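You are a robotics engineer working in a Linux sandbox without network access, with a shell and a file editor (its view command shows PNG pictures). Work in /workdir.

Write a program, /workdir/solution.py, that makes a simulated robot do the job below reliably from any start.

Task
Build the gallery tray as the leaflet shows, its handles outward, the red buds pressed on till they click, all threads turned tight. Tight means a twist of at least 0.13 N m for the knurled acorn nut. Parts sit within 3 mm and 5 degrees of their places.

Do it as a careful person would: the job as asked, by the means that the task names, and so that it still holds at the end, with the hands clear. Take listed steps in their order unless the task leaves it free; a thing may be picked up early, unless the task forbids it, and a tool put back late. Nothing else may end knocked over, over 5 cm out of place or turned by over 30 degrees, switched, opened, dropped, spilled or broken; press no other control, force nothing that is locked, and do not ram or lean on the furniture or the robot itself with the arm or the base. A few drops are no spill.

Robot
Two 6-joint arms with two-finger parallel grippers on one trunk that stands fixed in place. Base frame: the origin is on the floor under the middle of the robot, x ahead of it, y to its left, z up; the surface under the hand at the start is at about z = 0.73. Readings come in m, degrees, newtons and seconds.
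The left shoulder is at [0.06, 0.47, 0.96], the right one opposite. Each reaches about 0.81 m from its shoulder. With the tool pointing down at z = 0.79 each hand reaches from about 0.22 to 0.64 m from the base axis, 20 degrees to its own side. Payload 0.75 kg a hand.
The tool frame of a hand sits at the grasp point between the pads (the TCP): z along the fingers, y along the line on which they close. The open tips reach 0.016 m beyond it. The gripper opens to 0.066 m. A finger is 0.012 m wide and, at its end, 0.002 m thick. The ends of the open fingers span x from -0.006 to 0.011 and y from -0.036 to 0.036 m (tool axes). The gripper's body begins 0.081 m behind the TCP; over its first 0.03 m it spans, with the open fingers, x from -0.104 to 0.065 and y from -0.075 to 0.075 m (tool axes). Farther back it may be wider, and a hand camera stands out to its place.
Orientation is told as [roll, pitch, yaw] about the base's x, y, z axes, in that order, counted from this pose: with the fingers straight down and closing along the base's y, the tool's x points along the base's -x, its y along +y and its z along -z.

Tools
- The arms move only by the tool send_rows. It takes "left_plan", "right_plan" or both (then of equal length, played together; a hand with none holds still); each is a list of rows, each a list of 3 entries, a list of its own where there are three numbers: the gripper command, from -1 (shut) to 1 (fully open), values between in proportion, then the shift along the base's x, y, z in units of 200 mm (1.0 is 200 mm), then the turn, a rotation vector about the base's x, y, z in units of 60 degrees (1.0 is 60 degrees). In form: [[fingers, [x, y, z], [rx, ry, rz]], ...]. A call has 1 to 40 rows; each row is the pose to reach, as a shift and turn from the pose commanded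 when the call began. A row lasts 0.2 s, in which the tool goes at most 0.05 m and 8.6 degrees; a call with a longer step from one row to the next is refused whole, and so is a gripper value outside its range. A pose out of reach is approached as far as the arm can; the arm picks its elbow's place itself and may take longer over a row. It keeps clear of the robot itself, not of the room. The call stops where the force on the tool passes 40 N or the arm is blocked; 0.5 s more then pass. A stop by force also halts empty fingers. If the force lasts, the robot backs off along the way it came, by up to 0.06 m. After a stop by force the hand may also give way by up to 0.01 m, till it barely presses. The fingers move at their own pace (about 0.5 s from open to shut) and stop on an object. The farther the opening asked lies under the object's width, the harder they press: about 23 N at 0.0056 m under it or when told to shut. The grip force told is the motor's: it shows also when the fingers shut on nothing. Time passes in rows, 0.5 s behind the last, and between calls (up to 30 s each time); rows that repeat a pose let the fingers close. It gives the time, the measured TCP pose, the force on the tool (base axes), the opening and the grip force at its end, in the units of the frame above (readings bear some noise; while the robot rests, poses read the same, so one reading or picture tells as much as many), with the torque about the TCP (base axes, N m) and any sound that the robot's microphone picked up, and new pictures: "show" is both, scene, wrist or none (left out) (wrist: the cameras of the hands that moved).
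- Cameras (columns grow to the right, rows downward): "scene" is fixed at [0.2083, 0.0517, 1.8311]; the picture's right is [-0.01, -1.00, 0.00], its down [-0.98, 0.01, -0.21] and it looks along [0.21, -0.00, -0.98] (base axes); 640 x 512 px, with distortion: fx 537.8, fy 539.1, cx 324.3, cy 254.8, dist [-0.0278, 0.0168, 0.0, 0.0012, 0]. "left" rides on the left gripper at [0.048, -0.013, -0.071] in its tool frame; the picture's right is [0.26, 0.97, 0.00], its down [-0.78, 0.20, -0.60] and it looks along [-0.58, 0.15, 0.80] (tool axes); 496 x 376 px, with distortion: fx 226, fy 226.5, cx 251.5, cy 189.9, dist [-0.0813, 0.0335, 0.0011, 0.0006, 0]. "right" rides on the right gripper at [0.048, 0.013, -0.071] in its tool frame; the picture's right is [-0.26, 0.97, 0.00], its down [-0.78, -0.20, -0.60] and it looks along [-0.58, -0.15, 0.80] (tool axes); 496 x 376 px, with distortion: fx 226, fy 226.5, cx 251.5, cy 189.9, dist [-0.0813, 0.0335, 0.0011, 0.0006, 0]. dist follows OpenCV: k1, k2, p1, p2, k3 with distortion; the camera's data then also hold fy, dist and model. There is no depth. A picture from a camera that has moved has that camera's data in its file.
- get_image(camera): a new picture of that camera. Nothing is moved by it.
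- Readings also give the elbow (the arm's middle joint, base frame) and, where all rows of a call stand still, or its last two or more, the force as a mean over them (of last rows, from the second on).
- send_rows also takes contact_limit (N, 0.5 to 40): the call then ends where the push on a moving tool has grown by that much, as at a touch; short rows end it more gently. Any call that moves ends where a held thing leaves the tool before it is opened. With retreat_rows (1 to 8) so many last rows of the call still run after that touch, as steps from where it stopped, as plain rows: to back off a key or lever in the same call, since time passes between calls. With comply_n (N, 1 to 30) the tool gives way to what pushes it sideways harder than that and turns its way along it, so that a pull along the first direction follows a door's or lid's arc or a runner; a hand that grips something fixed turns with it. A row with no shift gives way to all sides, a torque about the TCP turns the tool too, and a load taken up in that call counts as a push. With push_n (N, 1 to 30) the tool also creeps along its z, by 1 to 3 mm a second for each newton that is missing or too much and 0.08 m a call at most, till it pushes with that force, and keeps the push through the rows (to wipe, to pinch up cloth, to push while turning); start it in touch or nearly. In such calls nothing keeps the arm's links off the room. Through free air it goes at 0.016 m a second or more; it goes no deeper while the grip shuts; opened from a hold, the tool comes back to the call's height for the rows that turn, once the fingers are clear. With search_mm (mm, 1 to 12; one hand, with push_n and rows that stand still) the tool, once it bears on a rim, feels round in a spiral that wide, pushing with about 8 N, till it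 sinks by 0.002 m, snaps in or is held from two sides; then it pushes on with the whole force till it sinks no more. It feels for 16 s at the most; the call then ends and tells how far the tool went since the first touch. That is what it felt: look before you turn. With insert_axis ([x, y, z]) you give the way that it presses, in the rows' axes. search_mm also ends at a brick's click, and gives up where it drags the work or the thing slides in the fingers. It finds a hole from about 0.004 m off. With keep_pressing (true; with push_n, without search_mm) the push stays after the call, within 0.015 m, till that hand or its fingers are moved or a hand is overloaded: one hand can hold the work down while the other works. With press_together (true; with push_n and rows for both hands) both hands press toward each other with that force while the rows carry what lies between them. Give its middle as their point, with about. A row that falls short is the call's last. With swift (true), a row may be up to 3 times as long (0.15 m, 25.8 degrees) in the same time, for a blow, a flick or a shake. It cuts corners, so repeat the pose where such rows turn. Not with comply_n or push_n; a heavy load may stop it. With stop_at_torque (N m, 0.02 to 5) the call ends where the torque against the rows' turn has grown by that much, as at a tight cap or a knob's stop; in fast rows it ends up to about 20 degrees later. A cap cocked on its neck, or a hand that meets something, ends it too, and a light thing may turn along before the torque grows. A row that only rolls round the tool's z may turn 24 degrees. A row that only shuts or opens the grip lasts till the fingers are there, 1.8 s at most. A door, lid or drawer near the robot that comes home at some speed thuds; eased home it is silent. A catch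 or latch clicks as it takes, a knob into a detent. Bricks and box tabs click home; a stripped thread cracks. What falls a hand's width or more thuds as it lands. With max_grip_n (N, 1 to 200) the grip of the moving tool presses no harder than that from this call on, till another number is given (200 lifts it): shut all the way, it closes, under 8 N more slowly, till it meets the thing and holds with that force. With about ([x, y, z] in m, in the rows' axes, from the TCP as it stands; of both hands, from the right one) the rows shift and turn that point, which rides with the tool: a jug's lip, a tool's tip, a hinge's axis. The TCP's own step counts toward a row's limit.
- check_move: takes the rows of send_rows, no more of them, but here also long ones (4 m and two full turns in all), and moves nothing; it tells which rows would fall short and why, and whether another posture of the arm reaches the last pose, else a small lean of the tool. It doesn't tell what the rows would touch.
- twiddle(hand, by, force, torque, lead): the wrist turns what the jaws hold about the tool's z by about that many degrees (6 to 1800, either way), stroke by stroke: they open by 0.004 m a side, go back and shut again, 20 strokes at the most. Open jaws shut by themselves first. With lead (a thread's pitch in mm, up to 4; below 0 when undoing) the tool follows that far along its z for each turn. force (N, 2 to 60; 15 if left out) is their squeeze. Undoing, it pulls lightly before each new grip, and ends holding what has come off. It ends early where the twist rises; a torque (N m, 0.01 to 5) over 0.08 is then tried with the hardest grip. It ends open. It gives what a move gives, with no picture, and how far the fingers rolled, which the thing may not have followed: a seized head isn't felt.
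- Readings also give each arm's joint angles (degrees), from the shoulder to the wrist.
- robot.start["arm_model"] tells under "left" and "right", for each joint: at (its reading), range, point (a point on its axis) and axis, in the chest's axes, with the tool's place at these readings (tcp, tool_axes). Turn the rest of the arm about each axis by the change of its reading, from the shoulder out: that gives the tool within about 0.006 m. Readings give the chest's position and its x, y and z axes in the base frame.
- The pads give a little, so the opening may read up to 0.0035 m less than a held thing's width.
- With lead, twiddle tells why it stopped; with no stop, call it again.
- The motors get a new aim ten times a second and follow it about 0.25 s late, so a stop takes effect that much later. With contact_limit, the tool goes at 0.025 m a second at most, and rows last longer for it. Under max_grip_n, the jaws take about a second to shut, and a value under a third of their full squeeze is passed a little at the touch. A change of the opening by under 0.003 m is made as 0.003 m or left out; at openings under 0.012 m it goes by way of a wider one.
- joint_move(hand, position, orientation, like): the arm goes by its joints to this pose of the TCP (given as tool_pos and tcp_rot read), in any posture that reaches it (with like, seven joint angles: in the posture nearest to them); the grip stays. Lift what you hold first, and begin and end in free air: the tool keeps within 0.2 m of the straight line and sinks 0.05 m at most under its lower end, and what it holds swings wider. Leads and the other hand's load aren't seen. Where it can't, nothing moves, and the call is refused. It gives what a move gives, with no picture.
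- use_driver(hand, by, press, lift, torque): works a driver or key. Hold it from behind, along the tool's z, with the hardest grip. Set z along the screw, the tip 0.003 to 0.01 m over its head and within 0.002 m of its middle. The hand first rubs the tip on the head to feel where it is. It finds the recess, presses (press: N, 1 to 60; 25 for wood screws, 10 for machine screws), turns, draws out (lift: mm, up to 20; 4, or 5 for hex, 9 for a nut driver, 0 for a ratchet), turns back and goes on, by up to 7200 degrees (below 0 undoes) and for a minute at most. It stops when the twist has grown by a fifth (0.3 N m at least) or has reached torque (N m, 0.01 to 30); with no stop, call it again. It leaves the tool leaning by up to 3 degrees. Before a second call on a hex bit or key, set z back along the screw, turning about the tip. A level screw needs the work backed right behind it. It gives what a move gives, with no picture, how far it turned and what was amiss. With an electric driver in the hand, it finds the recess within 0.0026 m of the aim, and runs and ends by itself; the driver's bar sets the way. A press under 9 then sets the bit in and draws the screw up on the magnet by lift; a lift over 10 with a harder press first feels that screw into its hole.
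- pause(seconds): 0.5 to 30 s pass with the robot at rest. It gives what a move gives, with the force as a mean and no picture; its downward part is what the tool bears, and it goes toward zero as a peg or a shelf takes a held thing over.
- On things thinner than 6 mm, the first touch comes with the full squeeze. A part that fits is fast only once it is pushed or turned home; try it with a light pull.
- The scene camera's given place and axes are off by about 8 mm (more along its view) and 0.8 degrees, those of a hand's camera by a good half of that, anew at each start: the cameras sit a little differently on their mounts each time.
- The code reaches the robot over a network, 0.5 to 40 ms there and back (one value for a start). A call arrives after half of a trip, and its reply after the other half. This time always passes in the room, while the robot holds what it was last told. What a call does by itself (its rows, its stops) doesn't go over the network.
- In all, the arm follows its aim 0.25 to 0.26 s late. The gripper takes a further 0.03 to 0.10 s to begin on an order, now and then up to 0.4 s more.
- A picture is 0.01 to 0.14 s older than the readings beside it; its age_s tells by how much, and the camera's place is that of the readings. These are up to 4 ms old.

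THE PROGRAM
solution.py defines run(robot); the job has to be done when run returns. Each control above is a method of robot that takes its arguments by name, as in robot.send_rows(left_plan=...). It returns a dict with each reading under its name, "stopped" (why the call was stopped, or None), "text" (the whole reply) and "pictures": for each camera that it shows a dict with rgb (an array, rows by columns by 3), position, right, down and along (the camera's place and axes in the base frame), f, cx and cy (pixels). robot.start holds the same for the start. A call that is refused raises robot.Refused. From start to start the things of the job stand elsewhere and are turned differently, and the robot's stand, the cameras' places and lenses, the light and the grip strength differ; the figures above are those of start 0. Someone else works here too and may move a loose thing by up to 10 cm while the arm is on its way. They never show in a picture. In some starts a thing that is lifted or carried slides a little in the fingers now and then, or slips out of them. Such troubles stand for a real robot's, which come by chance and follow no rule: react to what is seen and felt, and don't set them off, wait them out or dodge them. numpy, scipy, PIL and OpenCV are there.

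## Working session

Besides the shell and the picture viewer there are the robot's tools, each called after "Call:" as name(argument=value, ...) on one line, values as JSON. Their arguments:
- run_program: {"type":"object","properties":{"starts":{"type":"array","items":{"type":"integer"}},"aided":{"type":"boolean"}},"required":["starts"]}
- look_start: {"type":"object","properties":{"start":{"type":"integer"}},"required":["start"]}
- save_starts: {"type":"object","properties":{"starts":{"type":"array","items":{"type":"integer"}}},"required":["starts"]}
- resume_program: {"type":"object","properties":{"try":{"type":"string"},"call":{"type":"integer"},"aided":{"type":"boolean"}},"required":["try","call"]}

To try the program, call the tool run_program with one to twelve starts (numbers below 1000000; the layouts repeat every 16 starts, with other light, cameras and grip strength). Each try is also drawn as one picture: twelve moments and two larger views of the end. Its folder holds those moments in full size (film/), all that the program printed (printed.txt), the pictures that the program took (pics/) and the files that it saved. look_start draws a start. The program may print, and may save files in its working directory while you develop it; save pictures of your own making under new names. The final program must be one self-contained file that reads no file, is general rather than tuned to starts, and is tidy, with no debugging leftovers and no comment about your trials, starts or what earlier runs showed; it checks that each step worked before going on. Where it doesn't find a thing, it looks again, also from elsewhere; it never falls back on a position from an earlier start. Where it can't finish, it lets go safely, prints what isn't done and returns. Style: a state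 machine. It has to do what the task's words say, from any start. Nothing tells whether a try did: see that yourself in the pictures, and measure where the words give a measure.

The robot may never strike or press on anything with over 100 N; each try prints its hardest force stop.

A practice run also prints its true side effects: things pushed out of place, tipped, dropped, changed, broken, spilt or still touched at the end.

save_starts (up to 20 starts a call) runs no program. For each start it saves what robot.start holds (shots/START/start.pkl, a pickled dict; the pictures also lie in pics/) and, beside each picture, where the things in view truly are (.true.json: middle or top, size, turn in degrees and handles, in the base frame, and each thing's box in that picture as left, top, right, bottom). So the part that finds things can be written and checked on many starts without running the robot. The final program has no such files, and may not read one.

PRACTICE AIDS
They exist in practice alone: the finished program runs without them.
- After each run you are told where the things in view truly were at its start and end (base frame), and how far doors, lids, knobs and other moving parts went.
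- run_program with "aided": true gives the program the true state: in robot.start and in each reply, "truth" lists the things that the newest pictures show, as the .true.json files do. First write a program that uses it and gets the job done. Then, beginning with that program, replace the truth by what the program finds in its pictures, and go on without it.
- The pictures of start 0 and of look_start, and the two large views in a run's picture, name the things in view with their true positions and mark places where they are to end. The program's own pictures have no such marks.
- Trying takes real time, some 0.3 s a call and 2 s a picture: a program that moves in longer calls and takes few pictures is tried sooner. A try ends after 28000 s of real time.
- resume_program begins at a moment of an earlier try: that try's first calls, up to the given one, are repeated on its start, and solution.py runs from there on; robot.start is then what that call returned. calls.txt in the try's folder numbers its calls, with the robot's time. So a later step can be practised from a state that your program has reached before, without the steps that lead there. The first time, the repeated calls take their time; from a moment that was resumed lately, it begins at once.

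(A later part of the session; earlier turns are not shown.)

```bash
cd /workdir; cat src/d_world.py
```

```text
# ---------------------------------------------------------------- what is where

# How near in height (mm) and tilt (degrees) a thing must seem to resting to be taken as doing so.
SETTLING = {'frame': (3, 3), 'plate': (3, 3), 'handle': (3, 6), 'baluster': (5, 26), 'nut': (5, 28), 'bud': (5, 28),
            'rosette': (3, 12)}


def doubt(sideways, upward, tilt, yaw):
    """A pose's covariance in the base's axes from spreads in mm and degrees."""
    return np.diag(np.array([sideways * MM, sideways * MM, upward * MM, tilt * DEG, tilt * DEG, yaw * DEG]) ** 2)


def carried(jacobian, lever):
    """The Jacobian of a pose that rides on another at this lever."""
    return np.r_[jacobian[:3] - skew(lever) @ jacobian[3:], jacobian[3:]]


def doubt_about(axes, lever, shifts, turns):
    """The covariance of a pose that may shift (mm) along these axes and turn (degrees) about a point at -lever."""
    J = carried(np.kron(np.eye(2), axes), lever) * np.r_[np.array(shifts) * MM, np.array(turns) * DEG]
    return J @ J.T


class Thing:
    """A rigid thing whose pose is held relative to its parent: the base (None), a hand or the frame."""

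    def __init__(self, world, kind, R, p, covariance, parent=None):
        self.world, self.kind, self.slots = world, kind, world.take_slots(6)
        self.lost, self.failures, self.misfits, self.spurned = False, 0, 0, []
        self.put(R, p, covariance, parent)

    def put(self, R, p, covariance, parent=None):
        base_R, base_p = parent.pose() if parent else (np.eye(3), np.zeros(3))
        self.parent, self.own_R, self.own_p = parent, base_R.T @ R, (p - base_p) @ base_R
        self.world.covariance[self.slots] = self.world.covariance[:, self.slots] = 0
        self.loosen(covariance)

    def loosen(self, covariance):
        axes = np.kron(np.eye(2), self.parent.R if self.parent else np.eye(3))
        self.world.covariance[np.ix_(self.slots, self.slots)] += axes.T @ covariance @ axes

    def pose(self):
        if not self.parent:
            return self.own_R, self.own_p
        R, p = self.parent.pose()
        return R @ self.own_R, p + R @ self.own_p

    @property
    def R(self):
        return self.pose()[0]

    @property
    def p(self):
        return self.pose()[1]

    @property
    def middle(self):
        R, p = self.pose()
        return p + R @ MIDDLE[self.kind] if self.kind in MIDDLE else p

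    def model(self):
        return (self.kind, *self.pose())

    def cloud(self):
        R, p = self.pose()
        return CLOUDS[self.kind] @ R.T + p

    def jacobian(self):
        if self.parent:
            R = self.parent.R
            J = carried(self.parent.jacobian(), R @ self.own_p)
        else:
            R, J = np.eye(3), np.zeros((6, len(self.world.covariance)))
        J[:, self.slots] += np.kron(np.eye(2), R)
        return J

    def correct(self, change):
        self.own_p, self.own_R = self.own_p + change[:3], turn(change[3:]) @ self.own_R


class World:
    """One Kalman filter over the arms' errors, the cameras' mounts and the poses of all things."""

    def __init__(self):
        self.covariance, self.corrected = np.zeros((300, 300)), np.zeros(300)
        self.free_slots = list(range(300))
        self.hands, self.things, self.mat, self.last_seen = [], [], None, {}

    def take_slots(self, count):
        taken, self.free_slots = self.free_slots[:count], self.free_slots[count:]
        return taken

    def add(self, kind, R, p, covariance):
        self.things.append(Thing(self, kind, R, p, covariance))
        return self.things[-1]

    def forget(self, thing):
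        if thing.kind in MIDDLE and thing in self.things:
            self.things.remove(thing)
            self.free_slots += thing.slots
        thing.lost, thing.misfits, self.last_seen[thing.kind] = True, 0, thing.p
        if thing.parent in self.hands:
            thing.put(*thing.pose(), doubt(0, 0, 0, 0))

    def known(self, *kinds):
        return [t for t in self.things if (t.kind in kinds or not kinds) and not t.lost
                and not (t.parent and t.parent.lost)]

    def loose(self, *kinds):
        return [t for t in self.known(*kinds) if not t.parent]

    def inside_mat(self, p):
        """How far points lie within the mat's edges."""
        return (BOARD - abs((p - self.mat.p) @ self.mat.R)[..., :2]).min(-1)

    def floor_at(self, p, margin=0.):
        """The height of the plate, the mat or the table under points; plate and mat count as wider by margin."""
        floor = np.where(self.inside_mat(p) > -margin, MAT_TOP, TABLE_TOP)
        for plate in self.known('plate'):
            if plate.parent not in self.hands:
                own = (p - plate.p) @ plate.R
                height = plate.p[2] + own[..., :2] @ plate.R[2, :2] + 2.2 * MM
                within = (np.array([.132, .092]) - abs(own[..., :2])).min(-1)
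                floor = np.where(within > np.where(p[..., 2] > height - .01, -margin, .009), height, floor)
        return floor

    def ground(self, points):
        """The height of the mat or the table if all these points are over the one or the other."""
        inside = self.inside_mat(points)
        return MAT_TOP if inside.min() > 0 else TABLE_TOP if inside.max() < -2 * MM else np.inf

    def rest(self, thing):
        """If the thing stands or lies wholly on the mat or on the table, it has a resting tilt and that height."""
        R, p = thing.pose()
        floor, J = self.ground(FEET[thing.kind] @ R.T + p), thing.jacobian()
        height, tilt = SETTLING[thing.kind]
        up = max((rot_y(roll * DEG)[2] for roll in (RESTING_ROLLS if thing.kind == 'handle' else [0])), key=R[2].dot)
        drop = p[2] + (CLOUDS[thing.kind] @ up).min() - floor
        if abs(drop) < height * MM and R[2] @ up > np.cos(tilt * DEG):
            information = np.diag([(.3 * MM) ** -2] + [((.6 if thing.kind in MIDDLE else .1) * DEG) ** -2] * 2)
            self.measure(J[2:5], information, information @ [-drop, *np.cross(R @ up, UP)[:2]])
        elif thing.kind in ('baluster', 'nut', 'bud'):
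            cloud = thing.cloud()
            lowest = cloud[cloud[:, 2].argmin()]
            drop = lowest[2] - self.ground(np.array([thing.middle + side * .008 * R[:, 2] for side in (1, -1)]))
            lean = min(np.array(RESTING_TILTS[thing.kind]) * DEG - tilt_of(R), key=abs)
            if abs(drop) < 7 * MM and abs(lean) < 17 * DEG:
                rows = np.array([carried(J, lowest - p)[2], unit(np.cross(UP, R[:, 2])) @ J[3:]])
                information = np.diag([(1 * MM) ** -2, ((3 if thing.kind == 'baluster' else 8) * DEG) ** -2])
                self.measure(rows, information, information @ [-drop, lean])

    def measure(self, J, information, pull):
        cross = self.covariance @ J.T
        gain = cross @ np.linalg.inv(np.eye(len(J)) + information @ J @ cross)
        self.covariance -= gain @ information @ cross.T
        self.covariance = (self.covariance + self.covariance.T) / 2
        self.correct(gain @ pull)

    def correct(self, change):
        self.corrected += change
        for node in self.hands + [h.camera for h in self.hands] + self.things + [self.mat] * bool(self.mat):
            node.correct(change[node.slots])

    @contextmanager
    def looking_back(self):
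        """Afterwards the hands stand again as they do now, whichever earlier views were entered."""
        now = [(hand, hand.joints, hand.opening) for hand in self.hands]
        try:
            yield
        finally:
            for hand, joints, opening in now:
                hand.stand_at(joints, opening)

    def enter(self, view):
        """Sets the view's hand as it stood when the picture was taken."""
        view.hand.stand_at(view.joints, view.opening)
        view.R, view.eye = view.hand.camera.pose()

    def models(self, view, without=None):
        things = [t for t in self.known() + view.hand.fingers if t is not without]
        return [t.model() for t in things if t.kind not in RADIUS or view.shows(t.middle, -60)]

    def relative(self, view, thing):
        """The Jacobian and the covariance of a thing's pose as the camera sees it."""
        J = thing.jacobian() - carried(view.hand.camera.jacobian(), thing.p - view.eye)
        return J, J @ self.covariance @ J.T + doubt(.03, .03, .02, .02)

    def of_tray(self, thing):
        return isinstance(thing.parent, Thing) or thing.kind == 'frame' and not thing.parent

    def track(self, view, thing):
        """Measures a known thing in the view; follows it if it was nudged and forgets it if it is gone."""
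        view.R, view.eye = view.hand.camera.pose()
        small, fixed = thing.kind in RADIUS, thing is self.mat or thing in view.hand.fingers
        J, spread = self.relative(view, thing)
        setting = self.models(view, thing), .33 if small else .5, bool(thing.parent)
        fit = Fit(view, thing.model(), spread, *setting)
        if not fit.size:
            return fit
        if (fit.share < .6 or fit.strain > 22) and not fixed and not self.of_tray(thing):
            nudge = doubt(4, 3, 12, 20) if small else doubt(4, 4, 5, 3) if thing.parent else doubt(6, .5, .4, 3)
            second = Fit(view, thing.model(), spread + nudge, *setting)
            better = second.share > max(.6, fit.share + (.12 if fit.strain < 22 else -.05))
            if better and second.size > (8 if small else 20):
                thing.loosen(nudge)
                fit = second
            fit.present = max(fit.present, second.present if second.share > .45 else 0)
        fit.taken = fit.share > .5 and fit.strain < 40
        if fit.taken:
            self.measure(J, fit.information, fit.pull)
        elif small and not thing.parent and view.misses(thing.cloud()):
            self.forget(thing)
        return fit

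    def track_tray(self, view, frame):
        """Measures frame, plate and rail; takes them to have been nudged if, together, they then fit much better."""
        members = [t for kind in LARGE[:3] for t in self.known(kind) if frame in (t, t.parent)]
        covariance, corrected = self.covariance.copy(), self.corrected.copy()

        def attempt(nudge):
            self.correct(corrected - self.corrected)
            self.covariance = covariance.copy()
            frame.loosen(nudge)
            fits = {t: self.track(view, t) for t in members}
            size = sum(fit.size for fit in fits.values())
            return sum(fit.size * fit.share * (fit.strain < 40) for fit in fits.values()) / (size + 1e-9), size, fits

        nudges = doubt(0, 0, 0, 0), doubt(1.3, .2, .1, .5), doubt(6, .5, .4, 3)
        share, size, fits = attempt(nudges[0])
        if share > .58 or size < 40:
            return fits
        shares = [max(share, .4)] + [attempt(nudge)[0] - margin for nudge, margin in zip(nudges[1:], (.07, .17))]
        return attempt(nudges[np.argmax(shares)])[2]

    def judge(self, thing, fits):
        """Forgets a large part if its place is bare, or if view after view disagrees with it and all that it bears."""
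        fits = [fit for t, fit in fits.items() if thing in (t, t.parent) and t.kind not in RADIUS]
        size, agreeing, bare = np.sum([[f.size, f.size * f.share, f.size * f.bare] for f in fits] + [[0, 0, 0]], 0)
        if size > (45 if thing.kind == 'handle' else 90):
            thing.misfits = 0 if agreeing > .45 * size else thing.misfits + (agreeing < .3 * size)
            if agreeing < .25 * size and bare > .55 * size or thing.misfits > 2:
                self.forget(thing)

    def observe(self, view):
        """Takes in all that a view shows; returns the fit of each thing in it."""
        self.enter(view)
        fits = {thing: self.track(view, thing) for thing in view.hand.fingers + [self.mat]}
        for frame in self.loose('frame'):
            fits.update(self.track_tray(view, frame))
        for thing in sorted(self.known(), key=lambda t: (t.parent is view.hand, (*LARGE, t.kind).index(t.kind))):
            if thing not in fits and (thing.kind not in RADIUS or view.shows(thing.middle, -10)):
                fits[thing] = self.track(view, thing)
        self.enter(view)
        if not any(t.kind in LARGE[:3] and (t.lost or t.parent in self.hands) for t in self.things):
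            for thing in self.loose(*LARGE):
                self.judge(thing, fits)
        for thing in self.loose(*MIDDLE):
            fit, distance = fits.get(thing), norm(thing.p - view.eye)
            deceptive = thing.kind == 'bud' or thing.kind == 'handle' and distance < .17
            if fit and fit.size and distance < .26 and (fit.share < (.85 if thing.kind in RADIUS else .6) or deceptive):
                fits[thing] = self.reconsider(view, thing) or fit
        for kind in MIDDLE:
            if kind in RADIUS or len(self.known(kind)) < COUNT[kind]:
                self.spot(view, kind)
        for thing in self.loose(*FEET):
            self.rest(thing)
        return {t: fit for t, fit in fits.items() if fit.size}

    def resting_poses(self, kind, eye, ray):
        """The poses, with their doubts, in which a part whose middle lies on this ray may rest."""
        def at_height(z):
            return eye + ray * (z - eye[2]) / ray[2]

        floors = {round(float(self.floor_at(at_height(MAT_TOP + z * MM), margin * MM)), 3)
                  for z, margin in ((8, -10), (8, 10), (32, -5))}
        spread = doubt(3, 1.5 * len(floors), 5 * len(floors), 12)
        if kind == 'handle':
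            turns = [rot_z(yaw * DEG) @ rot_y(roll * DEG) for roll in RESTING_ROLLS for yaw in range(0, 360, 15)]
            heights = [t.cloud()[:, 2].max() for t in self.known(*LARGE[:3])
                       if np.linalg.norm(t.cloud() - at_height(t.p[2] + .015), axis=1).min() < .045]
            floors |= {round(z, 2) for top in heights for z in (top, top - .025) if z > MAT_TOP + .005}
            spread = doubt(5, 8, 10, 8) if len(floors) > 2 else doubt(4, 2, 1.2 * len(floors) ** 2, 8)
        else:
            spans = {180: 1, 90: 180 if kind in ('baluster', 'rosette') else 360}
            turns = [np.eye(3)] + [rot_z(yaw * DEG) @ rot_y(tilt * DEG) for tilt in RESTING_TILTS[kind]
                                   for yaw in range(0, spans.get(tilt, 360), 30)]
        for R, floor in product(turns, floors):
            rise = -((CLOUDS[kind] - MIDDLE[kind]) @ R[2]).min()
            yield R, at_height(floor + rise) - R @ MIDDLE[kind], spread

    def guess(self, view, kind, pixel, others, rival=None):
        """The best pose of a part near this pixel, with its doubt; None if none fits or beats the rival."""
        ray, small = view.rays(pixel)[0], kind in RADIUS
        distance = (MAT_TOP + 8 * MM - view.eye[2]) / min(ray[2], -1e-3)
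        if not .05 < distance < .36 or self.inside_mat(view.eye + ray * distance) < -.14:
            return None
        half = int(view.focal[0] / 2 * (.017 if small else .066) / distance / (ray @ view.R[:, 2]) ** 1.5) + 2
        stride = 1 + half // 28
        half //= stride
        slide = half // 2
        steps = stride * np.arange(-half - slide, half + slide + 1)
        cells = np.round((pixel - .5) / 2).astype(int) + np.stack(np.meshgrid(steps, steps), -1)
        held = np.clip(cells, 0, view.size // 2 - 1)
        rays = view.rays(cells * 2 + .5).reshape(*cells.shape[:2], 3)
        chances = view.chances[:, held[..., 1], held[..., 0]]
        met = cast([m for m in others if m[0] in MIDDLE], view.eye, rays.reshape(-1, 3))[2]
        hidden = (cells != held).any(-1) | (met >= 0).reshape(cells.shape[:2])
        classes, own = CLASSES[kind] + [HOLE], chances[CLASSES[kind]].sum(0)
        chances[[HANDLE_TOP, HANDLE_SIDE]] += .6 * chances[[HANDLE_SIDE, HANDLE_TOP]]
        gains = np.stack([np.where(hidden, -.3, np.log((chances[c] + .15 * own + .7 * chances[FINGER] + .03)
                                                       / (1.03 - own - .5 * chances[HOLE]))) for c in classes], -1)

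        def painted(R, p, window):
            shown = cast([(kind, R, p)], view.eye, window.reshape(-1, 3))[1].reshape(window.shape[:2])
            return (shown[..., None] == classes).astype('f4')

        ranked = []
        for R, p, spread in self.resting_poses(kind, view.eye, ray):
            scores = cv2.matchTemplate(gains.astype('f4'), painted(R, p, rays[slide:-slide, slide:-slide]),
                                       cv2.TM_CCORR)
            row, column = np.unravel_index(scores.argmax(), scores.shape)
            before, after = rays[half + slide, half + slide], rays[half + row, half + column]
            drop = p[2] + R[2] @ MIDDLE[kind] - view.eye[2]
            ranked.append((scores.max(), R, p + drop * (after / after[2] - before / before[2]), spread))
        ranked.sort(key=lambda entry: -entry[0])
        best, result = (painted(*rival, rays) * gains).sum() * 1.04 if rival else 0, None
        for _, R, p, spread in ranked[:3 if small else 8]:
            fit = Fit(view, (kind, R, p), spread, others)
            score = (painted(fit.R, fit.p, rays) * gains).sum() * (1 if small or R[2, 2] > .5 else .9) - fit.strain * 2
            way = fit.p + fit.R @ MIDDLE[kind] - view.eye
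            covered = cast([m for m in others if m[0] in LARGE], view.eye, unit(way)[None])[0][0] < norm(way) - .01
            clear = fit.size > 9 and not covered if small else fit.size > 60
            if fit.share > (.6 if small else .55) and clear and score > max(best, 0):
                best, result = score, (fit.R, fit.p, spread)
        return result

    def reconsider(self, view, thing):
        """Gives a thing another posture if that explains the view better; returns its fit then."""
        better = self.guess(view, thing.kind, view.project(thing.middle), self.models(view, thing), thing.pose())
        if better:
            thing.put(*better)
            return self.track(view, thing)
        return None

    def spot(self, view, kind):
        """Adds the parts of this kind that the view shows and no known thing explains."""
        mask = np.isin(view.labels, CLASSES[kind])
        mask |= (view.labels == HOLE) & (cv2.dilate(mask.astype('u1'), np.ones((7, 7))) > 0)
        for _ in range(8 if kind in RADIUS else 2):
            if len(rows) < 20:
                return
            explaining = [t.model() for t in self.known(*MIDDLE)]
            mask[rows, columns] = cast(explaining, view.eye, view.rays(np.c_[columns, rows] * 2 + .5))[2] < 0
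            depth = cv2.GaussianBlur(cv2.distanceTransform(np.pad(mask, 1).astype('u1'), cv2.DIST_L2, 3), (0, 0), 1.5)
            if depth.max() < 1.6:
                return
            row, column = np.array(np.unravel_index(depth.argmax(), depth.shape)) - 1
            rows, columns = np.mgrid[:mask.shape[0], :mask.shape[1]]
            blob = np.hypot(rows - row, columns - column) <= (1.5 if kind in RADIUS else 11) * depth.max() + 1
            if kind == 'handle':
                row, column = rows[blob & mask].mean(), columns[blob & mask].mean()
            large_enough = kind in RADIUS or (blob & mask).sum() > 120
            found = large_enough and self.guess(view, kind, np.array([column, row]) * 2 + .5, self.models(view))
            if found and len(self.free_slots) > 30:
                for old in self.loose(*RADIUS):
                    if norm(old.middle - found[1] - found[0] @ MIDDLE[kind]) < 12 * MM:
                        self.forget(old)
                self.track(view, self.add(kind, *found))
            mask &= ~blob

    def plan_view(self, views, layers, step):
        """For each (class, height) a map from above, over all views: 1 where it shows, -1 where it doesn't."""
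        x, y = np.meshgrid(np.arange(.05, .9, step), np.arange(-.75, .85, step), indexing='ij')
        maps = []
        for wanted, height in layers:
            points, total, weight = np.stack([x, y, np.full(x.shape, height)], -1), 0, .15
            for view in views:
                self.enter(view)
                cells = ((view.project(points) - .5) / 2).astype('f4')
                against = view.chances[OTHER] + (wanted != MAT) * view.chances[MAT]
                near = view.shows(points) * np.minimum(.3 / np.linalg.norm(points - view.eye, axis=-1), 1) ** 4
                pro, contra = (cv2.remap(m, cells, None, cv2.INTER_LINEAR) for m in (view.chances[wanted], against))
                total, weight = total + near * (pro - contra), weight + near * (pro + contra)
            maps.append(total / weight)
        return np.dstack(maps).astype('f4'), np.array([x[0, 0], y[0, 0]])

    def match(self, kind, views, layers, floor, step, yaws):
        """The level pose at which a large part fits the views best, and the share of it that they confirm."""
        evidence, corner = self.plan_view(views, [(c, floor + z) for c, z in layers], step)
        for thing in self.known(kind):
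            for x, y in (thing.cloud()[:, :2] - corner) / step:
                cv2.circle(evidence, (int(y), int(x)), 2, (0,) * 4, -1)
        half = int(np.linalg.norm(CLOUDS[kind][:, :2], axis=1).max() / step) + 1
        x, y = np.mgrid[-half:half + 1, -half:half + 1] * step
        rays = unit(np.c_[x.ravel(), y.ravel(), np.full(x.size, -3.)])
        met = cast([(kind, np.eye(3), np.zeros(3))], 3 * UP, rays)[1].reshape(x.shape)
        stencil = (met[..., None] == [c for c, _ in layers]).astype('f4')
        evidence, best = np.pad(evidence, ((half, half), (half, half), (0, 0))), (-1,)
        for yaw in yaws:
            turned = cv2.warpAffine(stencil, cv2.getRotationMatrix2D((half, half), yaw, 1), x.shape)
            scores = cv2.matchTemplate(evidence, turned.reshape(stencil.shape), cv2.TM_CCORR) / stencil.sum()
            if scores.max() > best[0]:
                best = scores.max(), rot_z(yaw * DEG), np.r_[
                    corner + step * np.array(np.unravel_index(scores.argmax(), scores.shape)), floor]
        return best

    def calibrate(self, views):
        """Finds the mat and the large parts in the first views and, by them, the errors of arms and cameras."""
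        score, R, p = self.match('mat', views, [(MAT, 0)], MAT_TOP, 8 * MM, range(0, 180, 3))
        if score < .25:
            return False
        self.mat = Thing(self, 'mat', R, p, doubt(20, .1, .03, 2))
        start = self.covariance.copy()
        lasting = [slot for hand in self.hands for slot in hand.slots[:9] + hand.camera.slots]
        for round_ in range(6):
            if round_ >= 3:
                self.locate_missing(views, LARGE)
            self.covariance = start.copy()
            for thing in self.things:
                thing.loosen(doubt(6, 4, 2.5, 2))
            drift = np.linalg.solve(start[np.ix_(lasting, lasting)], self.corrected[lasting])
            for view in views:
                self.enter(view)
                for thing in view.hand.fingers + [self.mat] + self.known():
                    self.track(view, thing)
            self.correct(-self.covariance[:, lasting] @ drift)
        return True

    def locate_missing(self, views, kinds):
        for kind in kinds:
            while sum(t.kind == kind and not t.lost for t in self.things) < COUNT[kind] and self.locate(kind, views):
                pass

    def trial(self, kind, R, p, views):
        """Fits a large part to the views from a rough pose; returns how well they then bear it out, and the pose."""
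        worth = {}
        for view in 2 * sorted(views, key=lambda v: norm(v.eye - p))[:4]:
            self.enter(view)
            fit = Fit(view, (kind, R, p), doubt(8, 12, 8, 4), self.models(view))
            R, p = (fit.R, fit.p) if fit.share > .35 else (R, p)
            worth[view] = fit.size * (fit.share - .5)
        return sum(worth.values()), R, p

    def locate(self, kind, views):
        """Looks in the views for a large part that isn't known; returns whether it found one.

        One that was lost may have dropped, and may lie aslant on other things.
        """
        layers = {'frame': [(FRAME_TOP, 22 * MM)], 'plate': [(FLOOR, 2.5 * MM)], 'rail': [(RAIL_TOP, 12 * MM)],
                  'handle': [(HANDLE_TOP, 8 * MM), (LOOP, 23 * MM)]}[kind]
        yaws = range(0, 360, 8) if kind == 'handle' else range(0, 180, 4)
        old = next((t for t in self.things if t.kind == kind and t.lost), None)
        load = [t for t in self.things if t.kind == 'plate' and old and t.parent is old]
        if load:
            score, R, p = self.match('plate', views, [(FLOOR, 24 * MM)], MAT_TOP, 3 * MM, yaws)
            R = R if R[:, 0] @ old.R[:, 0] > 0 else rot_z(np.pi) @ R
        else:
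            matches = [self.match(kind, views, layers, MAT_TOP + .025 * k, 3 * MM, yaws) for k in range(4 if old else 1)]
            score, R, p = max(matches, key=lambda found: found[0])
        if score < .2:
            return False
        if old and not load:
            slants = [np.eye(3)] + [turn(12 * DEG * level(angle * DEG)) for angle in range(0, 360, 90)]
            starts = [(slant @ R, p) for _, R, p in matches for slant in slants]
            starts += [(old.R, old.p - drop * UP) for drop in (0, .015, .03)]
            _, R, p = max((self.trial(kind, R, p, views) for R, p in starts), key=lambda found: found[0])
        spread = doubt(6, 8, 5, 3) if old else doubt(4, 4, 4 if kind == 'handle' else 2.5, 3)
        thing = old or self.add(kind, R, p, spread)
        thing.lost = False
        for _ in range(2):
            thing.put(R, p, spread)
            fits = []
            for view in sorted(views, key=lambda v: norm(v.eye - p)):
                self.enter(view)
                fits += [self.track(view, t) for t in load + [thing]]
            R, p = thing.pose()
        if sum(f.size * f.share for f in fits) < max(.5 * sum(f.size for f in fits), 40):
            self.forget(thing)
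        return not thing.lost
```

```bash
cd /workdir; cat tt; grep -n "Setback\|state\|Giving" runs/042_start68/trace.txt | head -5; ls runs/042_start68; wc runs/042_start68/trace.txt; cat runs/042_start68/printed.txt | tail -20 | cut -c1-200
```

```text
#!/bin/bash
./trc runs/$1 $2 $3 ${4:-150} | grep -v " find \|free_h\|let_go\| pick \|go r\| search" | sed 's/  */ /g; s/\[ /[/g; s/ q \[.*//; s/; the commanded.*//'
calls.txt
ck
film
film.png
pics
printed.txt
rows.pkl
snap
solution.py
trace.txt
  1801  24217 136100 runs/042_start68/trace.txt
Giving up: the step "nut" does not work out.
  (call 1471)
Not done: 1 x nut, 2 x rosette, 2 x bud
state nut calls 1474 sim 1894s real 3386s cpu 113s setbacks 1
```

```bash
cd /workdir; cat trc; grep -n "^\S*\s*\S*\s*\(tighten\|mount_small\|confirm\|vacate\|look_on_seats\|transfer\|leave\|assemble\)" runs/042_start68/trace.txt | head -5; sed -n 700,712p runs/042_start68/trace.txt | cut -c1-200
```

```text
#!/bin/bash
# tr dir from to [width]
awk -v a=$2 -v b=$3 '$1>=a&&$1<=b' $1/trace.txt | cut -c1-${4:-175}
1246:1005 1374.5 tighten [seat-nut[112  45]]
1255:1014 1383.7   leave [seat-nut[112  45]]
1265:1021 1391.9 tighten [seat-nut[112  45]]
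1274:1030 1401.2   leave [seat-nut[112  45]]
1284:1037 1409.3 tighten [seat-nut[112  45]]
 518  745.8       fingers [0.0272] -> 27.2
 519  747.4       go r 1 [346.2  75.5 798.1] miss [-0.1  0.1 -0.8] [0.1 0.  0.1]  op27.2 Fz-4 q [ 70  48  77 -54  36  88]
 519  747.4 ===== nut
 519  747.4 find [nut]
 519  747.4 pick [nut@[350  78 740],[left],True]
 519  747.4   grasp [nut@[350  78 740],[left]]
 520  752.6     go r 2 [ 310. -380.  950.] miss [ 0.7 -0.7  0.6] [-0.4 -0.3 -0.1]  op27.2 Fz-0 q [ 18 -13 125   2  69  19]
 521  756.9     go l 2 [350.2  77.9 791.9] miss [-1.1 -0.2 -1.3] [ 0.2  0.4 -0.1]  op31.2 Fz2 q [51 40 83  4 60 70]
 522  756.9     look l 522 plat:0.75/35 fram:0.87/10 | frame[ 0.3  1.  -0. ]t0/0
 523  761.6     go l 3 [346.6  76.7 791.9] miss [-0.  -0.1  0.3] [-0.1  0.1 -0.1]  op31.2 Fz2 q [ 52  39  83   5  59 115]
 524  761.6     look l 524 plat:0.99/89 rail:0.96/59 fram:0.67/26 | frame[ 0.2  1.1 -0. ]t0/0
 525  763.5     go l 1 [346.5  76.7 791.8] miss [ 2.5 -1.3 -0.5] [-0.3 -0.3  0.1]  op31.2 Fz1 q [ 52  40  83   4  59 130]
 526  765.0     go l 1 [346.5  76.7 763. ] miss [-3.   1.9 -2. ] [ 0.5  0.3 -0.1]  op31.2 Fz2 q [ 52  43  84   4  56 130]
```

```bash
cd /workdir; cat dev.py
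```

```text
"""development harness around core.Job: trace, snapshots for labelling, checkpoints"""
import os,sys,pickle,time,traceback,json,io,copy
os.environ['OMP_NUM_THREADS']=os.environ['OPENBLAS_NUM_THREADS']='1'
sys.path.insert(0,'/workdir')
import numpy as np,cv2,core
from core import *
np.set_printoptions(linewidth=200,suppress=True,precision=1)
NAME={'frame':'frame','plate':'plate','rail':'rail','handle':'handle','baluster':'balu','nut':'knur','rosette':'rose','bud':'enam'}
class Halt(BaseException): pass
class Proxy:
    def __init__(s,robot,cfg): s.r,s.start,s.Refused,s.n,s.t,s.truth,s.cfg,s.depth=robot,robot.start,robot.Refused,0,robot.start.get('t',0),[],cfg,0;s.f=open('trace.txt','w',buffering=1);s.t0=s.t;s.rows=[]
    def log(s,*a): print(f'{s.n:4d} {s.t:6.1f}','  '*s.depth+' '.join(str(x) for x in a),file=s.f)
    def send_rows(s,**k):
        if s.t-s.t0>s.cfg.get('seconds',1e9): raise Halt('time')
        s.n+=1;r=s.r.send_rows(**k);s.t=r['t'];h='left' if 'left_plan' in k else 'right';s.last=r
        s.rows.append((s.n,k,{a:b for a,b in r.items() if a not in('pictures','truth','text')}))
        if r['stopped'] or 'heard' in r['text']: s.log('!!',r['stopped'],[l for l in r['text'].split('\n') if 'heard' in l])
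        return r
    def joint_move(s,**k):
        s.n+=1;r=s.r.joint_move(**k);s.t=r['t'];s.last=r;s.log('joint_move',k['hand'],r['stopped'],r[k['hand']+'_tool_pos'],r[k['hand']+'_tcp_rot']);s.rows.append((s.n,k,{a:b for a,b in r.items() if a not in('pictures','truth','text')}));return r
    def get_image(s,**k):
        s.n+=1;r=s.r.get_image(**k);s.truth=r.get('truth',[]);s.pic=r['pictures'][k['camera']];return r
def versus(t,truth):
    c=t.p+t.R@((CLOUDS[t.kind].min(0)+CLOUDS[t.kind].max(0))/2);L=[u for u in truth if NAME.get(t.kind,'?') in u['name']]
    if L:
        u=min(L,key=lambda u:norm(u['centre']-c));d=(c-u['centre'])*1e3
        if norm(d)<40: return f"{t.kind}{np.round(d,1)}t{tilt_of(t.R)/DEG:.0f}/{u['tilt']:.0f}"
    return f'{t.kind}?{np.round(c*1e3)}t{tilt_of(t.R)/DEG:.0f}'
def short(a):
    if isinstance(a,Thing): return f'{a.kind}@{np.round(a.p*1e3).astype(int)}'
    if isinstance(a,Hand): return a.side
    if isinstance(a,Seat): return f'seat-{a.kind}{np.round(a.p[:2]*1e3).astype(int)}'
    if isinstance(a,(list,tuple)): return '['+','.join(filter(None,map(short,a)))+']'
    if isinstance(a,np.ndarray): return str(np.round(a*1e3,1)) if a.shape==(3,) else ''
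    if isinstance(a,float): return '%.4g'%a
    return str(a) if isinstance(a,(int,str,bool,np.bool_)) else ''
PX=None
def wrap(cls,name,after=None):
    f=getattr(cls,name,None)
    if f is None or hasattr(f,'orig'): return
    def g(self,*a,**k):
        if not after: PX.log(name,short(a))
        PX.depth+=not after
        try: r=f(self,*a,**k)
        except Setback as e:
            if not getattr(e,'told',0): PX.log('SETBACK',e);e.told=1;checkpoint(JOB,'s')
            raise
        finally: PX.depth-=not after
        if after: after(self,a,k,r)
        elif isinstance(r,(bool,np.bool_)): PX.log(name,'->',r)
        return r
    g.orig=f;setattr(cls,name,g)
def after_go(h,a,k,r):
    R,p=a[-1][:2];F=np.array(PX.last[h.side+'_force'])
    PX.log('go',h.side[0],len(a),short(p),'miss',short(h.p-p),np.round(turn_of(h.R@R.T)/DEG,1),'T'*bool(k.get('touching',0)),'op%.1f'%(h.opening*1e3),'Fz%.0f'%F[2],'q',np.round(h.joints/DEG).astype(int))
def after_view(w,a,k,v):
    v.n,v.truth=PX.n,PX.truth
    if PX.cfg.get('snap',1): os.makedirs('snap',exist_ok=True);cv2.imwrite(f'snap/{v.n:04d}.png',PX.pic['rgb'][...,::-1])
def after_in(w,a,k,fits):
    v=a[0];W=w.world;Ts=[W.mat]+W.known()+v.hand.fingers
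    key=[t for t in fits if t.parent is v.hand and t.kind in COUNT or t.kind in('frame','plate','rail')]
    PX.log('look',v.hand.side[0],v.n,' '.join(f'{t.kind[:4]}{"*"*(t.parent is v.hand)}:{f.share:.2f}/{f.size:.0f}'+('' if f.taken else 'X')+(f'/s{f.strain:.0f}' if f.strain>15 else '') for t,f in fits.items() if t in key or not f.taken and f.size>15),'|',' '.join(versus(t,v.truth) for t in key if t.parent in W.hands or t.kind=='frame') if v.truth else '')
    if PX.cfg.get('snap',1):
        d=dict(n=v.n,side=v.hand.side,focal=v.focal,centre=v.centre,lens=v.lens,R=v.R,eye=v.eye,opening=v.opening,joints=v.joints,he=(v.hand.camera.own_R,v.hand.camera.own_p),state=JOB.state,truth=v.truth,errors=v.hand.errors.copy())
        with W.looking_back():
            W.enter(v);d['R'],d['eye']=v.R,v.eye
            d['things']=[dict(id=id(t),kind=t.kind,R=t.R,p=t.p,parent=None if not t.parent else getattr(t.parent,'side','frame'),fit=(fits[t].share,fits[t].size,fits[t].taken,fits[t].present) if t in fits else None) for t in Ts]
        pickle.dump(d,open(f'snap/{v.n:04d}.pkl','wb'))
def checkpoint(job,pre=''):
    w=job.worker;keep=w.robot,w.segmenter,w.views;w.robot=w.segmenter=w.left.robot=w.right.robot=None;w.views=[]
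    os.makedirs('ck',exist_ok=True);pickle.dump((job,PX.r.dump() if type(PX.r).__name__=='Mock' else None),open(f'ck/{pre}{PX.n:04d}.pkl','wb'))
    w.robot,w.segmenter,w.views=keep;w.left.robot=w.right.robot=w.robot
def upgrade(job):
    for t in job.world.things: t.__dict__.setdefault('spurned',[])
    for h in job.world.hands: h.__dict__.setdefault('picked_at',h.pose())
    job.worker.__dict__.setdefault('approach',None)
def run(robot,cfg=None):
    global PX,JOB
    cfg=cfg or json.load(open('/workdir/cfg.json'));PX=Proxy(robot,cfg);t0=time.time();c0=time.process_time()
    for n in 'survey search find post_watcher grasp pick let_go put_down transfer drag inspect mount attach free_hands lower'.split()+cfg.get('wrap',[]): wrap(Worker,n)
    for n in 'engage slip_on feel_in push_home'.split(): wrap(Fitting,n)
    for n in 'tighten press_on_top leave'.split(): wrap(Job,n)
    wrap(Hand,'go',after_go);wrap(Worker,'take_view',after_view);wrap(Worker,'take_in',after_in)
    wrap(Hand,'work_fingers',lambda h,a,k,r:PX.log('fingers',short(a),'-> %.1f'%(h.opening*1e3)))
    def landing(h,a,k,r):
        P=h.p+a[0]@h.R.T;J=h.levers(P)[:,:,1];m=P+J*((a[1]-P)[:,2].mean()/J[:,2].mean())-a[1];PX.log('line_up','%.1f'%(np.linalg.norm(m[:,:2],axis=1).max()*1e3),short(m.mean(0)),'h%.1f'%((P-a[1])[:,2].min()*1e3));h.lined=a[:2]
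    def sunk(h,a,k,r):
        o,t=getattr(h,'lined',None) or (np.zeros((1,3)),h.p[None]);h.lined=None;PX.log('sink','%.1f'%(a[0]*1e3),'miss %.1f'%((h.p[2]-a[0])*1e3),'off',short((h.p+o@h.R.T-t).mean(0)),'op%.1f'%(h.opening*1e3),'Fz%.0f'%PX.last[h.side+'_force'][2])
    wrap(Hand,'line_up',landing);wrap(Hand,'sink',sunk)
    wrap(Hand,'wiggle',lambda h,a,k,r:PX.log('wiggle','miss',short(h.p-a[1])))
    wrap(Hand,'roll',lambda h,a,k,r:PX.log('roll %.0f'%(a[0]/DEG),'q6 %.0f twist %.3f op %.1f'%(h.joints[5]/DEG,h.twist,h.opening*1e3),short(h.p)))
    wrap(World,'forget',lambda w,a,k,r:PX.log('forget',short(a)));wrap(World,'add',lambda w,a,k,r:PX.log('add',short(r),'t%.0f'%(tilt_of(r.R)/DEG)))
    if cfg.get('resume'):
        JOB=pickle.load(open(cfg['resume'],'rb'))[0];w=JOB.worker;w.robot=w.left.robot=w.right.robot=PX;w.segmenter=core.Segmenter();upgrade(JOB);PX.n=int(cfg['resume'][-8:-4])
        if cfg.get('patch'): exec(cfg['patch'],dict(globals(),job=JOB))
    else: JOB=Job(PX)
    job=JOB;step=Job.step;S=[];rec=Job.recover;nset=[0]
    def mystep(self):
        if self.state in cfg.get('until',[]): raise Halt('until')
        if nset[0]>=cfg.get('setbacks',99): raise Halt('setbacks')
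        checkpoint(self);PX.log('=====',self.state);S.append(f'{self.state[:4]}@{PX.n}');step(self)
    def myrec(self): nset[0]+=1;print(f'  (call {PX.n})');rec(self)
    Job.step,Job.recover=mystep,myrec
    try: job.run()
    except Halt as e: print('HALT',e);checkpoint(job)
    except Exception: traceback.print_exc(file=sys.stdout);PX.log(traceback.format_exc())
    finally: Job.step,Job.recover=step,rec
    pickle.dump(PX.rows,open('rows.pkl','wb'))
    if cfg.get('steps',1): print(' '.join(S))
    print(f'state {job.state} calls {PX.n} sim {PX.t:.0f}s real {time.time()-t0:.0f}s cpu {time.process_time()-c0:.0f}s setbacks {nset[0]}')
    return job
```

```bash
cd /workdir; grep -n "=====" runs/042_start68/trace.txt | awk '{print $1,$4}' | tr '\n' ';' | cut -c1-1500; echo; ./tt 042_start68 930 1075 130 | grep -v "roll\|look l" | head -120
```

```text
1: =====;52: =====;53: =====;103: =====;127: =====;128: =====;163: =====;196: =====;230: =====;264: =====;298: =====;332: =====;333: =====;354: =====;375: =====;401: =====;444: =====;445: =====;499: =====;522: =====;559: =====;560: =====;582: =====;680: =====;702: =====;803: =====;824: =====;929: =====;948: =====;998: =====;1017: =====;1036: =====;1055: =====;1074: =====;1093: =====;1112: =====;1131: =====;1150: =====;1169: =====;1188: =====;1207: =====;1226: =====;1245:1005 nut;1264:1021 nut;1283:1037 nut;1302:1053 nut;1321:1068 nut;1340:1083 nut;1359:1101 nut;1378:1116 nut;1397:1133 nut;1416:1148 nut;1435:1164 nut;1454:1183 nut;1473:1201 nut;1492:1217 nut;1511:1232 nut;1530:1248 nut;1549:1263 nut;1568:1279 nut;1587:1295 nut;1606:1310 nut;1625:1327 nut;1644:1342 nut;1663:1359 nut;1682:1377 nut;1701:1393 nut;1720:1409 nut;1739:1425 nut;1758:1441 nut;1777:1456 nut;1796:1471 nut;

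 930 1294.5 line_up 0.6 [-0.1 0.6 0. ] h7.8
 931 1295.8 sink 833.1 miss -0.3 off [0.5 0.5 -0.3] op26.0 Fz1
 932 1296.7 fingers [] -> 0.0
 932 1296.7 leave [seat-nut[112 45]]
 933 1297.6 fingers [0.007] -> 6.0
 934 1299.1 go l 1 [466.9 494.4 872. ] miss [0.5 0.3 -0.1] [0. -0.2 0.1] op6.0 Fz-3
 936 1302.1 go l 1 [465. 497.6 925.3] miss [0.1 0.5 0.4] [-0. 0.1 0.2] op65.7 Fz-3
 938 1304.2 go l 1 [449.5 510.3 922.4] miss [0.2 0.5 -0.3] [-0.2 0.1 -0.3] op65.7 Fz-1
 939 1304.2 ===== nut
 939 1304.2 tighten [seat-nut[112 45]]
 940 1305.3 fingers [0.026] -> 25.7
 941 1307.4 go l 2 [466. 494.3 855.2] miss [0.1 -0.8 -0.3] [0.1 0. -0.3] op25.7 Fz2
 944 1309.5 go l 1 [465.4 494.6 841.2] miss [-0.4 0.9 0.1] [0.1 -0.2 -0.1] op25.7 Fz2
 946 1311.3 line_up 0.6 [-0.5 -0.4 0. ] h7.6
 948 1313.6 sink 833.2 miss -0.4 off [1.2 -0.4 -0.4] op25.7 Fz2
 949 1314.5 fingers [] -> 5.2
 949 1314.5 leave [seat-nut[112 45]]
 950 1315.4 fingers [0.0122] -> 12.2
 951 1316.9 go l 1 [465.8 494.9 870.4] miss [-0.1 0.3 0.4] [0. -0.2 0.2] op12.2 Fz-3
 953 1319.9 go l 1 [464.9 497.9 925.6] miss [0.8 0.5 0.4] [0. 0. 0.2] op65.8 Fz-2
 955 1322.0 go l 1 [449.4 510.8 922.5] miss [0.1 -0. -0.1] [0. 0.2 -0.1] op65.8 Fz-1
 956 1322.0 ===== nut
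 956 1322.0 tighten [seat-nut[112 45]]
 957 1323.2 fingers [0.026] -> 25.8
 958 1325.3 go l 2 [465.6 494.6 855.2] miss [-0.2 0.1 -0.2] [-0.1 0.1 0.1] op25.8 Fz2
 961 1327.4 go l 1 [465.3 494.5 841.2] miss [0. -1.1 -0.1] [-0.1 0.3 0.2] op25.8 Fz2
 962 1328.3 line_up 0.5 [-0. 0.5 0. ] h7.1
 964 1330.5 sink 833.2 miss -0.4 off [2.4 0.5 -0.4] op25.8 Fz2
 965 1331.4 fingers [] -> 0.0
 965 1331.4 leave [seat-nut[112 45]]
 966 1332.3 fingers [0.007] -> 6.0
 967 1333.8 go l 1 [468.3 493.6 872. ] miss [-0. 0.4 0.4] [0. -0.2 0. ] op6.0 Fz-3
 969 1336.8 go l 1 [464.8 497.9 926.2] miss [0.1 1.3 0.2] [-0.1 0.1 0.1] op66.0 Fz-3
 971 1338.9 go l 1 [449.5 510.6 923.3] miss [-0.2 -0.1 0. ] [0.2 0.1 0.1] op66.0 Fz-0
 972 1338.9 ===== nut
 972 1338.9 tighten [seat-nut[112 45]]
 973 1340.0 fingers [0.026] -> 26.0
 974 1342.2 go l 2 [465.7 494.6 855.2] miss [-0. -1.5 -0.7] [0. 0. -0.4] op26.0 Fz2
 977 1344.3 go l 1 [465.7 494.7 841.2] miss [-0.7 0.4 0.2] [-0.2 0.1 0.3] op26.0 Fz2
 979 1346.1 line_up 0.8 [-0.4 0.6 0. ] h7.4
 981 1348.3 sink 833.2 miss -0.0 off [1. 0.8 -0. ] op26.0 Fz2
 982 1349.2 fingers [] -> 0.0
 982 1349.2 leave [seat-nut[112 45]]
 983 1350.4 fingers [0.007] -> 6.0
 984 1351.9 go l 1 [466.5 495.2 872. ] miss [0.5 0.6 -0.2] [0.1 -0. -0.1] op6.0 Fz-4
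 986 1355.2 go l 2 [465.2 497.9 926.9] miss [0.4 0.7 0.7] [0. -0.2 0.1] op65.6 Fz-2
 988 1357.4 go l 1 [449.7 510.6 923.9] miss [-0.9 -0.4 -0.9] [-0.1 0. -0.5] op65.6 Fz-1
 989 1357.4 ===== nut
 989 1357.4 tighten [seat-nut[112 45]]
 990 1358.5 fingers [0.026] -> 25.6
 991 1360.6 go l 2 [465.9 494.6 855.2] miss [-0. -1.4 -0.4] [0.1 0. -0.2] op25.6 Fz1
 994 1362.7 go l 1 [465.6 494.8 841.2] miss [-0.3 -0.2 0.4] [-0.2 0.1 0.3] op25.6 Fz2
 995 1363.6 line_up 0.7 [-0.7 -0. 0. ] h7.4
 997 1365.8 sink 833.2 miss 0.6 off [-0.2 0.7 0.6] op25.6 Fz1
 998 1366.7 fingers [] -> 0.0
 998 1366.7 leave [seat-nut[112 45]]
 999 1367.8 fingers [0.007] -> 6.0
1000 1369.3 go l 1 [465.7 495.3 872.6] miss [0.8 0.5 0.1] [0.1 0. 0. ] op6.0 Fz-4
1002 1372.3 go l 1 [465.5 497.9 926.9] miss [0.6 -0.1 0.6] [0.2 -0. -0.2] op65.6 Fz-3
1004 1374.5 go l 1 [449.8 511. 923.8] miss [-0.6 0.3 -0.3] [0. 0. -0.] op65.6 Fz-1
1005 1374.5 ===== nut
1005 1374.5 tighten [seat-nut[112 45]]
1006 1375.6 fingers [0.026] -> 25.6
1007 1377.7 go l 2 [465.8 494.8 855.2] miss [-0.6 -0.9 -0.4] [-0.1 0.2 -0.2] op25.6 Fz2
1010 1379.7 go l 1 [465.5 494.7 841.2] miss [0.4 -1.3 0.7] [-0. 0. 0.1] op25.6 Fz2
1011 1380.6 line_up 0.6 [-0.6 0.3 0. ] h7.7
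1013 1382.8 sink 833.2 miss -0.2 off [0.9 0.7 -0.2] op25.6 Fz2
1014 1383.7 fingers [] -> 0.0
1014 1383.7 leave [seat-nut[112 45]]
1015 1384.9 fingers [0.007] -> 6.0
1016 1386.4 go l 1 [467. 494.7 872. ] miss [0.2 0.2 -0.1] [0.1 -0.2 -0. ] op6.0 Fz-3
1018 1389.8 go l 2 [466. 498. 927.4] miss [-0.2 0.7 -0. ] [0.1 0.2 0. ] op65.7 Fz-3
1020 1391.9 go l 1 [450.2 510.8 924.3] miss [-0.3 -0.5 0.1] [0.1 0.1 -0. ] op65.7 Fz-2
1021 1391.9 ===== nut
1021 1391.9 tighten [seat-nut[112 45]]
1022 1393.1 fingers [0.026] -> 25.7
1023 1395.2 go l 2 [466.2 494.7 855.2] miss [-0.2 -0.4 -0.4] [-0.1 -0. -0.1] op25.7 Fz2
1026 1397.2 go l 1 [465.9 494.8 841.2] miss [-1. -1.1 0.2] [0.3 0. 0. ] op25.7 Fz2
1027 1398.1 line_up 0.1 [-0.1 -0. 0. ] h7.9
1029 1400.3 sink 833.2 miss -0.9 off [0.9 0.3 -0.9] op25.7 Fz2
1030 1401.2 fingers [] -> 0.0
1030 1401.2 leave [seat-nut[112 45]]
1031 1402.1 fingers [0.007] -> 6.0
1032 1403.6 go l 1 [468.5 493.7 872. ] miss [0.3 1.1 0.3] [0. -0.1 0.2] op6.0 Fz-3
1034 1407.1 go l 2 [466.1 498.2 927.3] miss [0.5 1.1 0.1] [0. 0.1 0.3] op66.0 Fz-3
1036 1409.3 go l 1 [450.3 511.1 924.2] miss [-0.1 0.1 -0.8] [0.1 0. 0.1] op66.0 Fz-1
1037 1409.3 ===== nut
1037 1409.3 tighten [seat-nut[112 45]]
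1038 1410.4 fingers [0.026] -> 26.0
1039 1412.5 go l 2 [466.2 494.9 855.1] miss [-0.1 -0.8 -0.1] [-0.1 -0.3 -0.4] op26.0 Fz2
1042 1414.7 go l 1 [465.9 495. 841.2] miss [-0.1 -1.2 0.1] [-0.2 0.1 0.2] op26.0 Fz2
1044 1416.5 line_up 0.7 [0.4 -0.5 0. ] h7.3
1045 1417.8 sink 833.2 miss 0.7 off [2.1 -1.1 0.7] op26.0 Fz1
1046 1418.7 fingers [] -> 0.0
1046 1418.7 leave [seat-nut[112 45]]
1047 1419.6 fingers [0.007] -> 6.0
1048 1421.1 go l 1 [467.2 494.5 872.7] miss [0.6 0.1 0.2] [0. -0.2 0. ] op6.0 Fz-3
1050 1424.4 go l 2 [465.6 498.3 927.7] miss [0.5 1.5 0.7] [0. 0. 0.] op65.6 Fz-3
1052 1426.5 go l 1 [450.1 510.9 924.8] miss [-0.4 -0.2 0.1] [0.2 0.2 -0.1] op65.6 Fz-1
1053 1426.5 ===== nut
1053 1426.5 tighten [seat-nut[112 45]]
1054 1427.7 fingers [0.026] -> 25.6
1055 1429.8 go l 2 [466.1 494.9 855.2] miss [-0.5 -0.9 -0.4] [-0.2 -0.2 -0.4] op25.6 Fz2
1058 1431.8 go l 1 [466. 494.8 841.3] miss [-0.4 -0.9 -0.7] [-0.2 0. 0.2] op25.6 Fz3
1059 1432.8 line_up 0.4 [0.3 0.3 0. ] h6.9
1060 1434.1 sink 833.3 miss 0.4 off [0.5 0.2 0.4] op25.6 Fz1
1061 1435.0 fingers [] -> 0.0
1061 1435.0 leave [seat-nut[112 45]]
1062 1436.2 fingers [0.007] -> 6.0
1063 1437.7 go l 1 [466.4 495.1 872. ] miss [-0.1 0.3 0.8] [0. 0. -0.1] op6.0 Fz-3
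1065 1441.0 go l 2 [465.8 498.2 928.4] miss [0.4 1.2 0.1] [0. -0. -0.] op65.7 Fz-3
1067 1443.2 go l 1 [450.2 510.8 925.4] miss [-0.2 0.5 -0.4] [0.2 0.1 -0.3] op65.7 Fz-1
1068 1443.2 ===== nut
1068 1443.2 tighten [seat-nut[112 45]]
1069 1444.3 fingers [0.026] -> 25.7
1070 1446.4 go l 2 [466.1 494.9 855.3] miss [-1. -1.2 -0.9] [-0.1 0. -0.4] op25.7 Fz3
1073 1448.5 go l 1 [465.7 495.1 841.3] miss [-0.2 -1.5 0.6] [-0.3 0.2 0. ] op25.7 Fz1
1074 1449.4 line_up 1.0 [-0.9 0.5 0. ] h7.4
1075 1450.7 sink 833.3 miss 0.5 off [0.2 0.6 0.5] op25.7 Fz3
```

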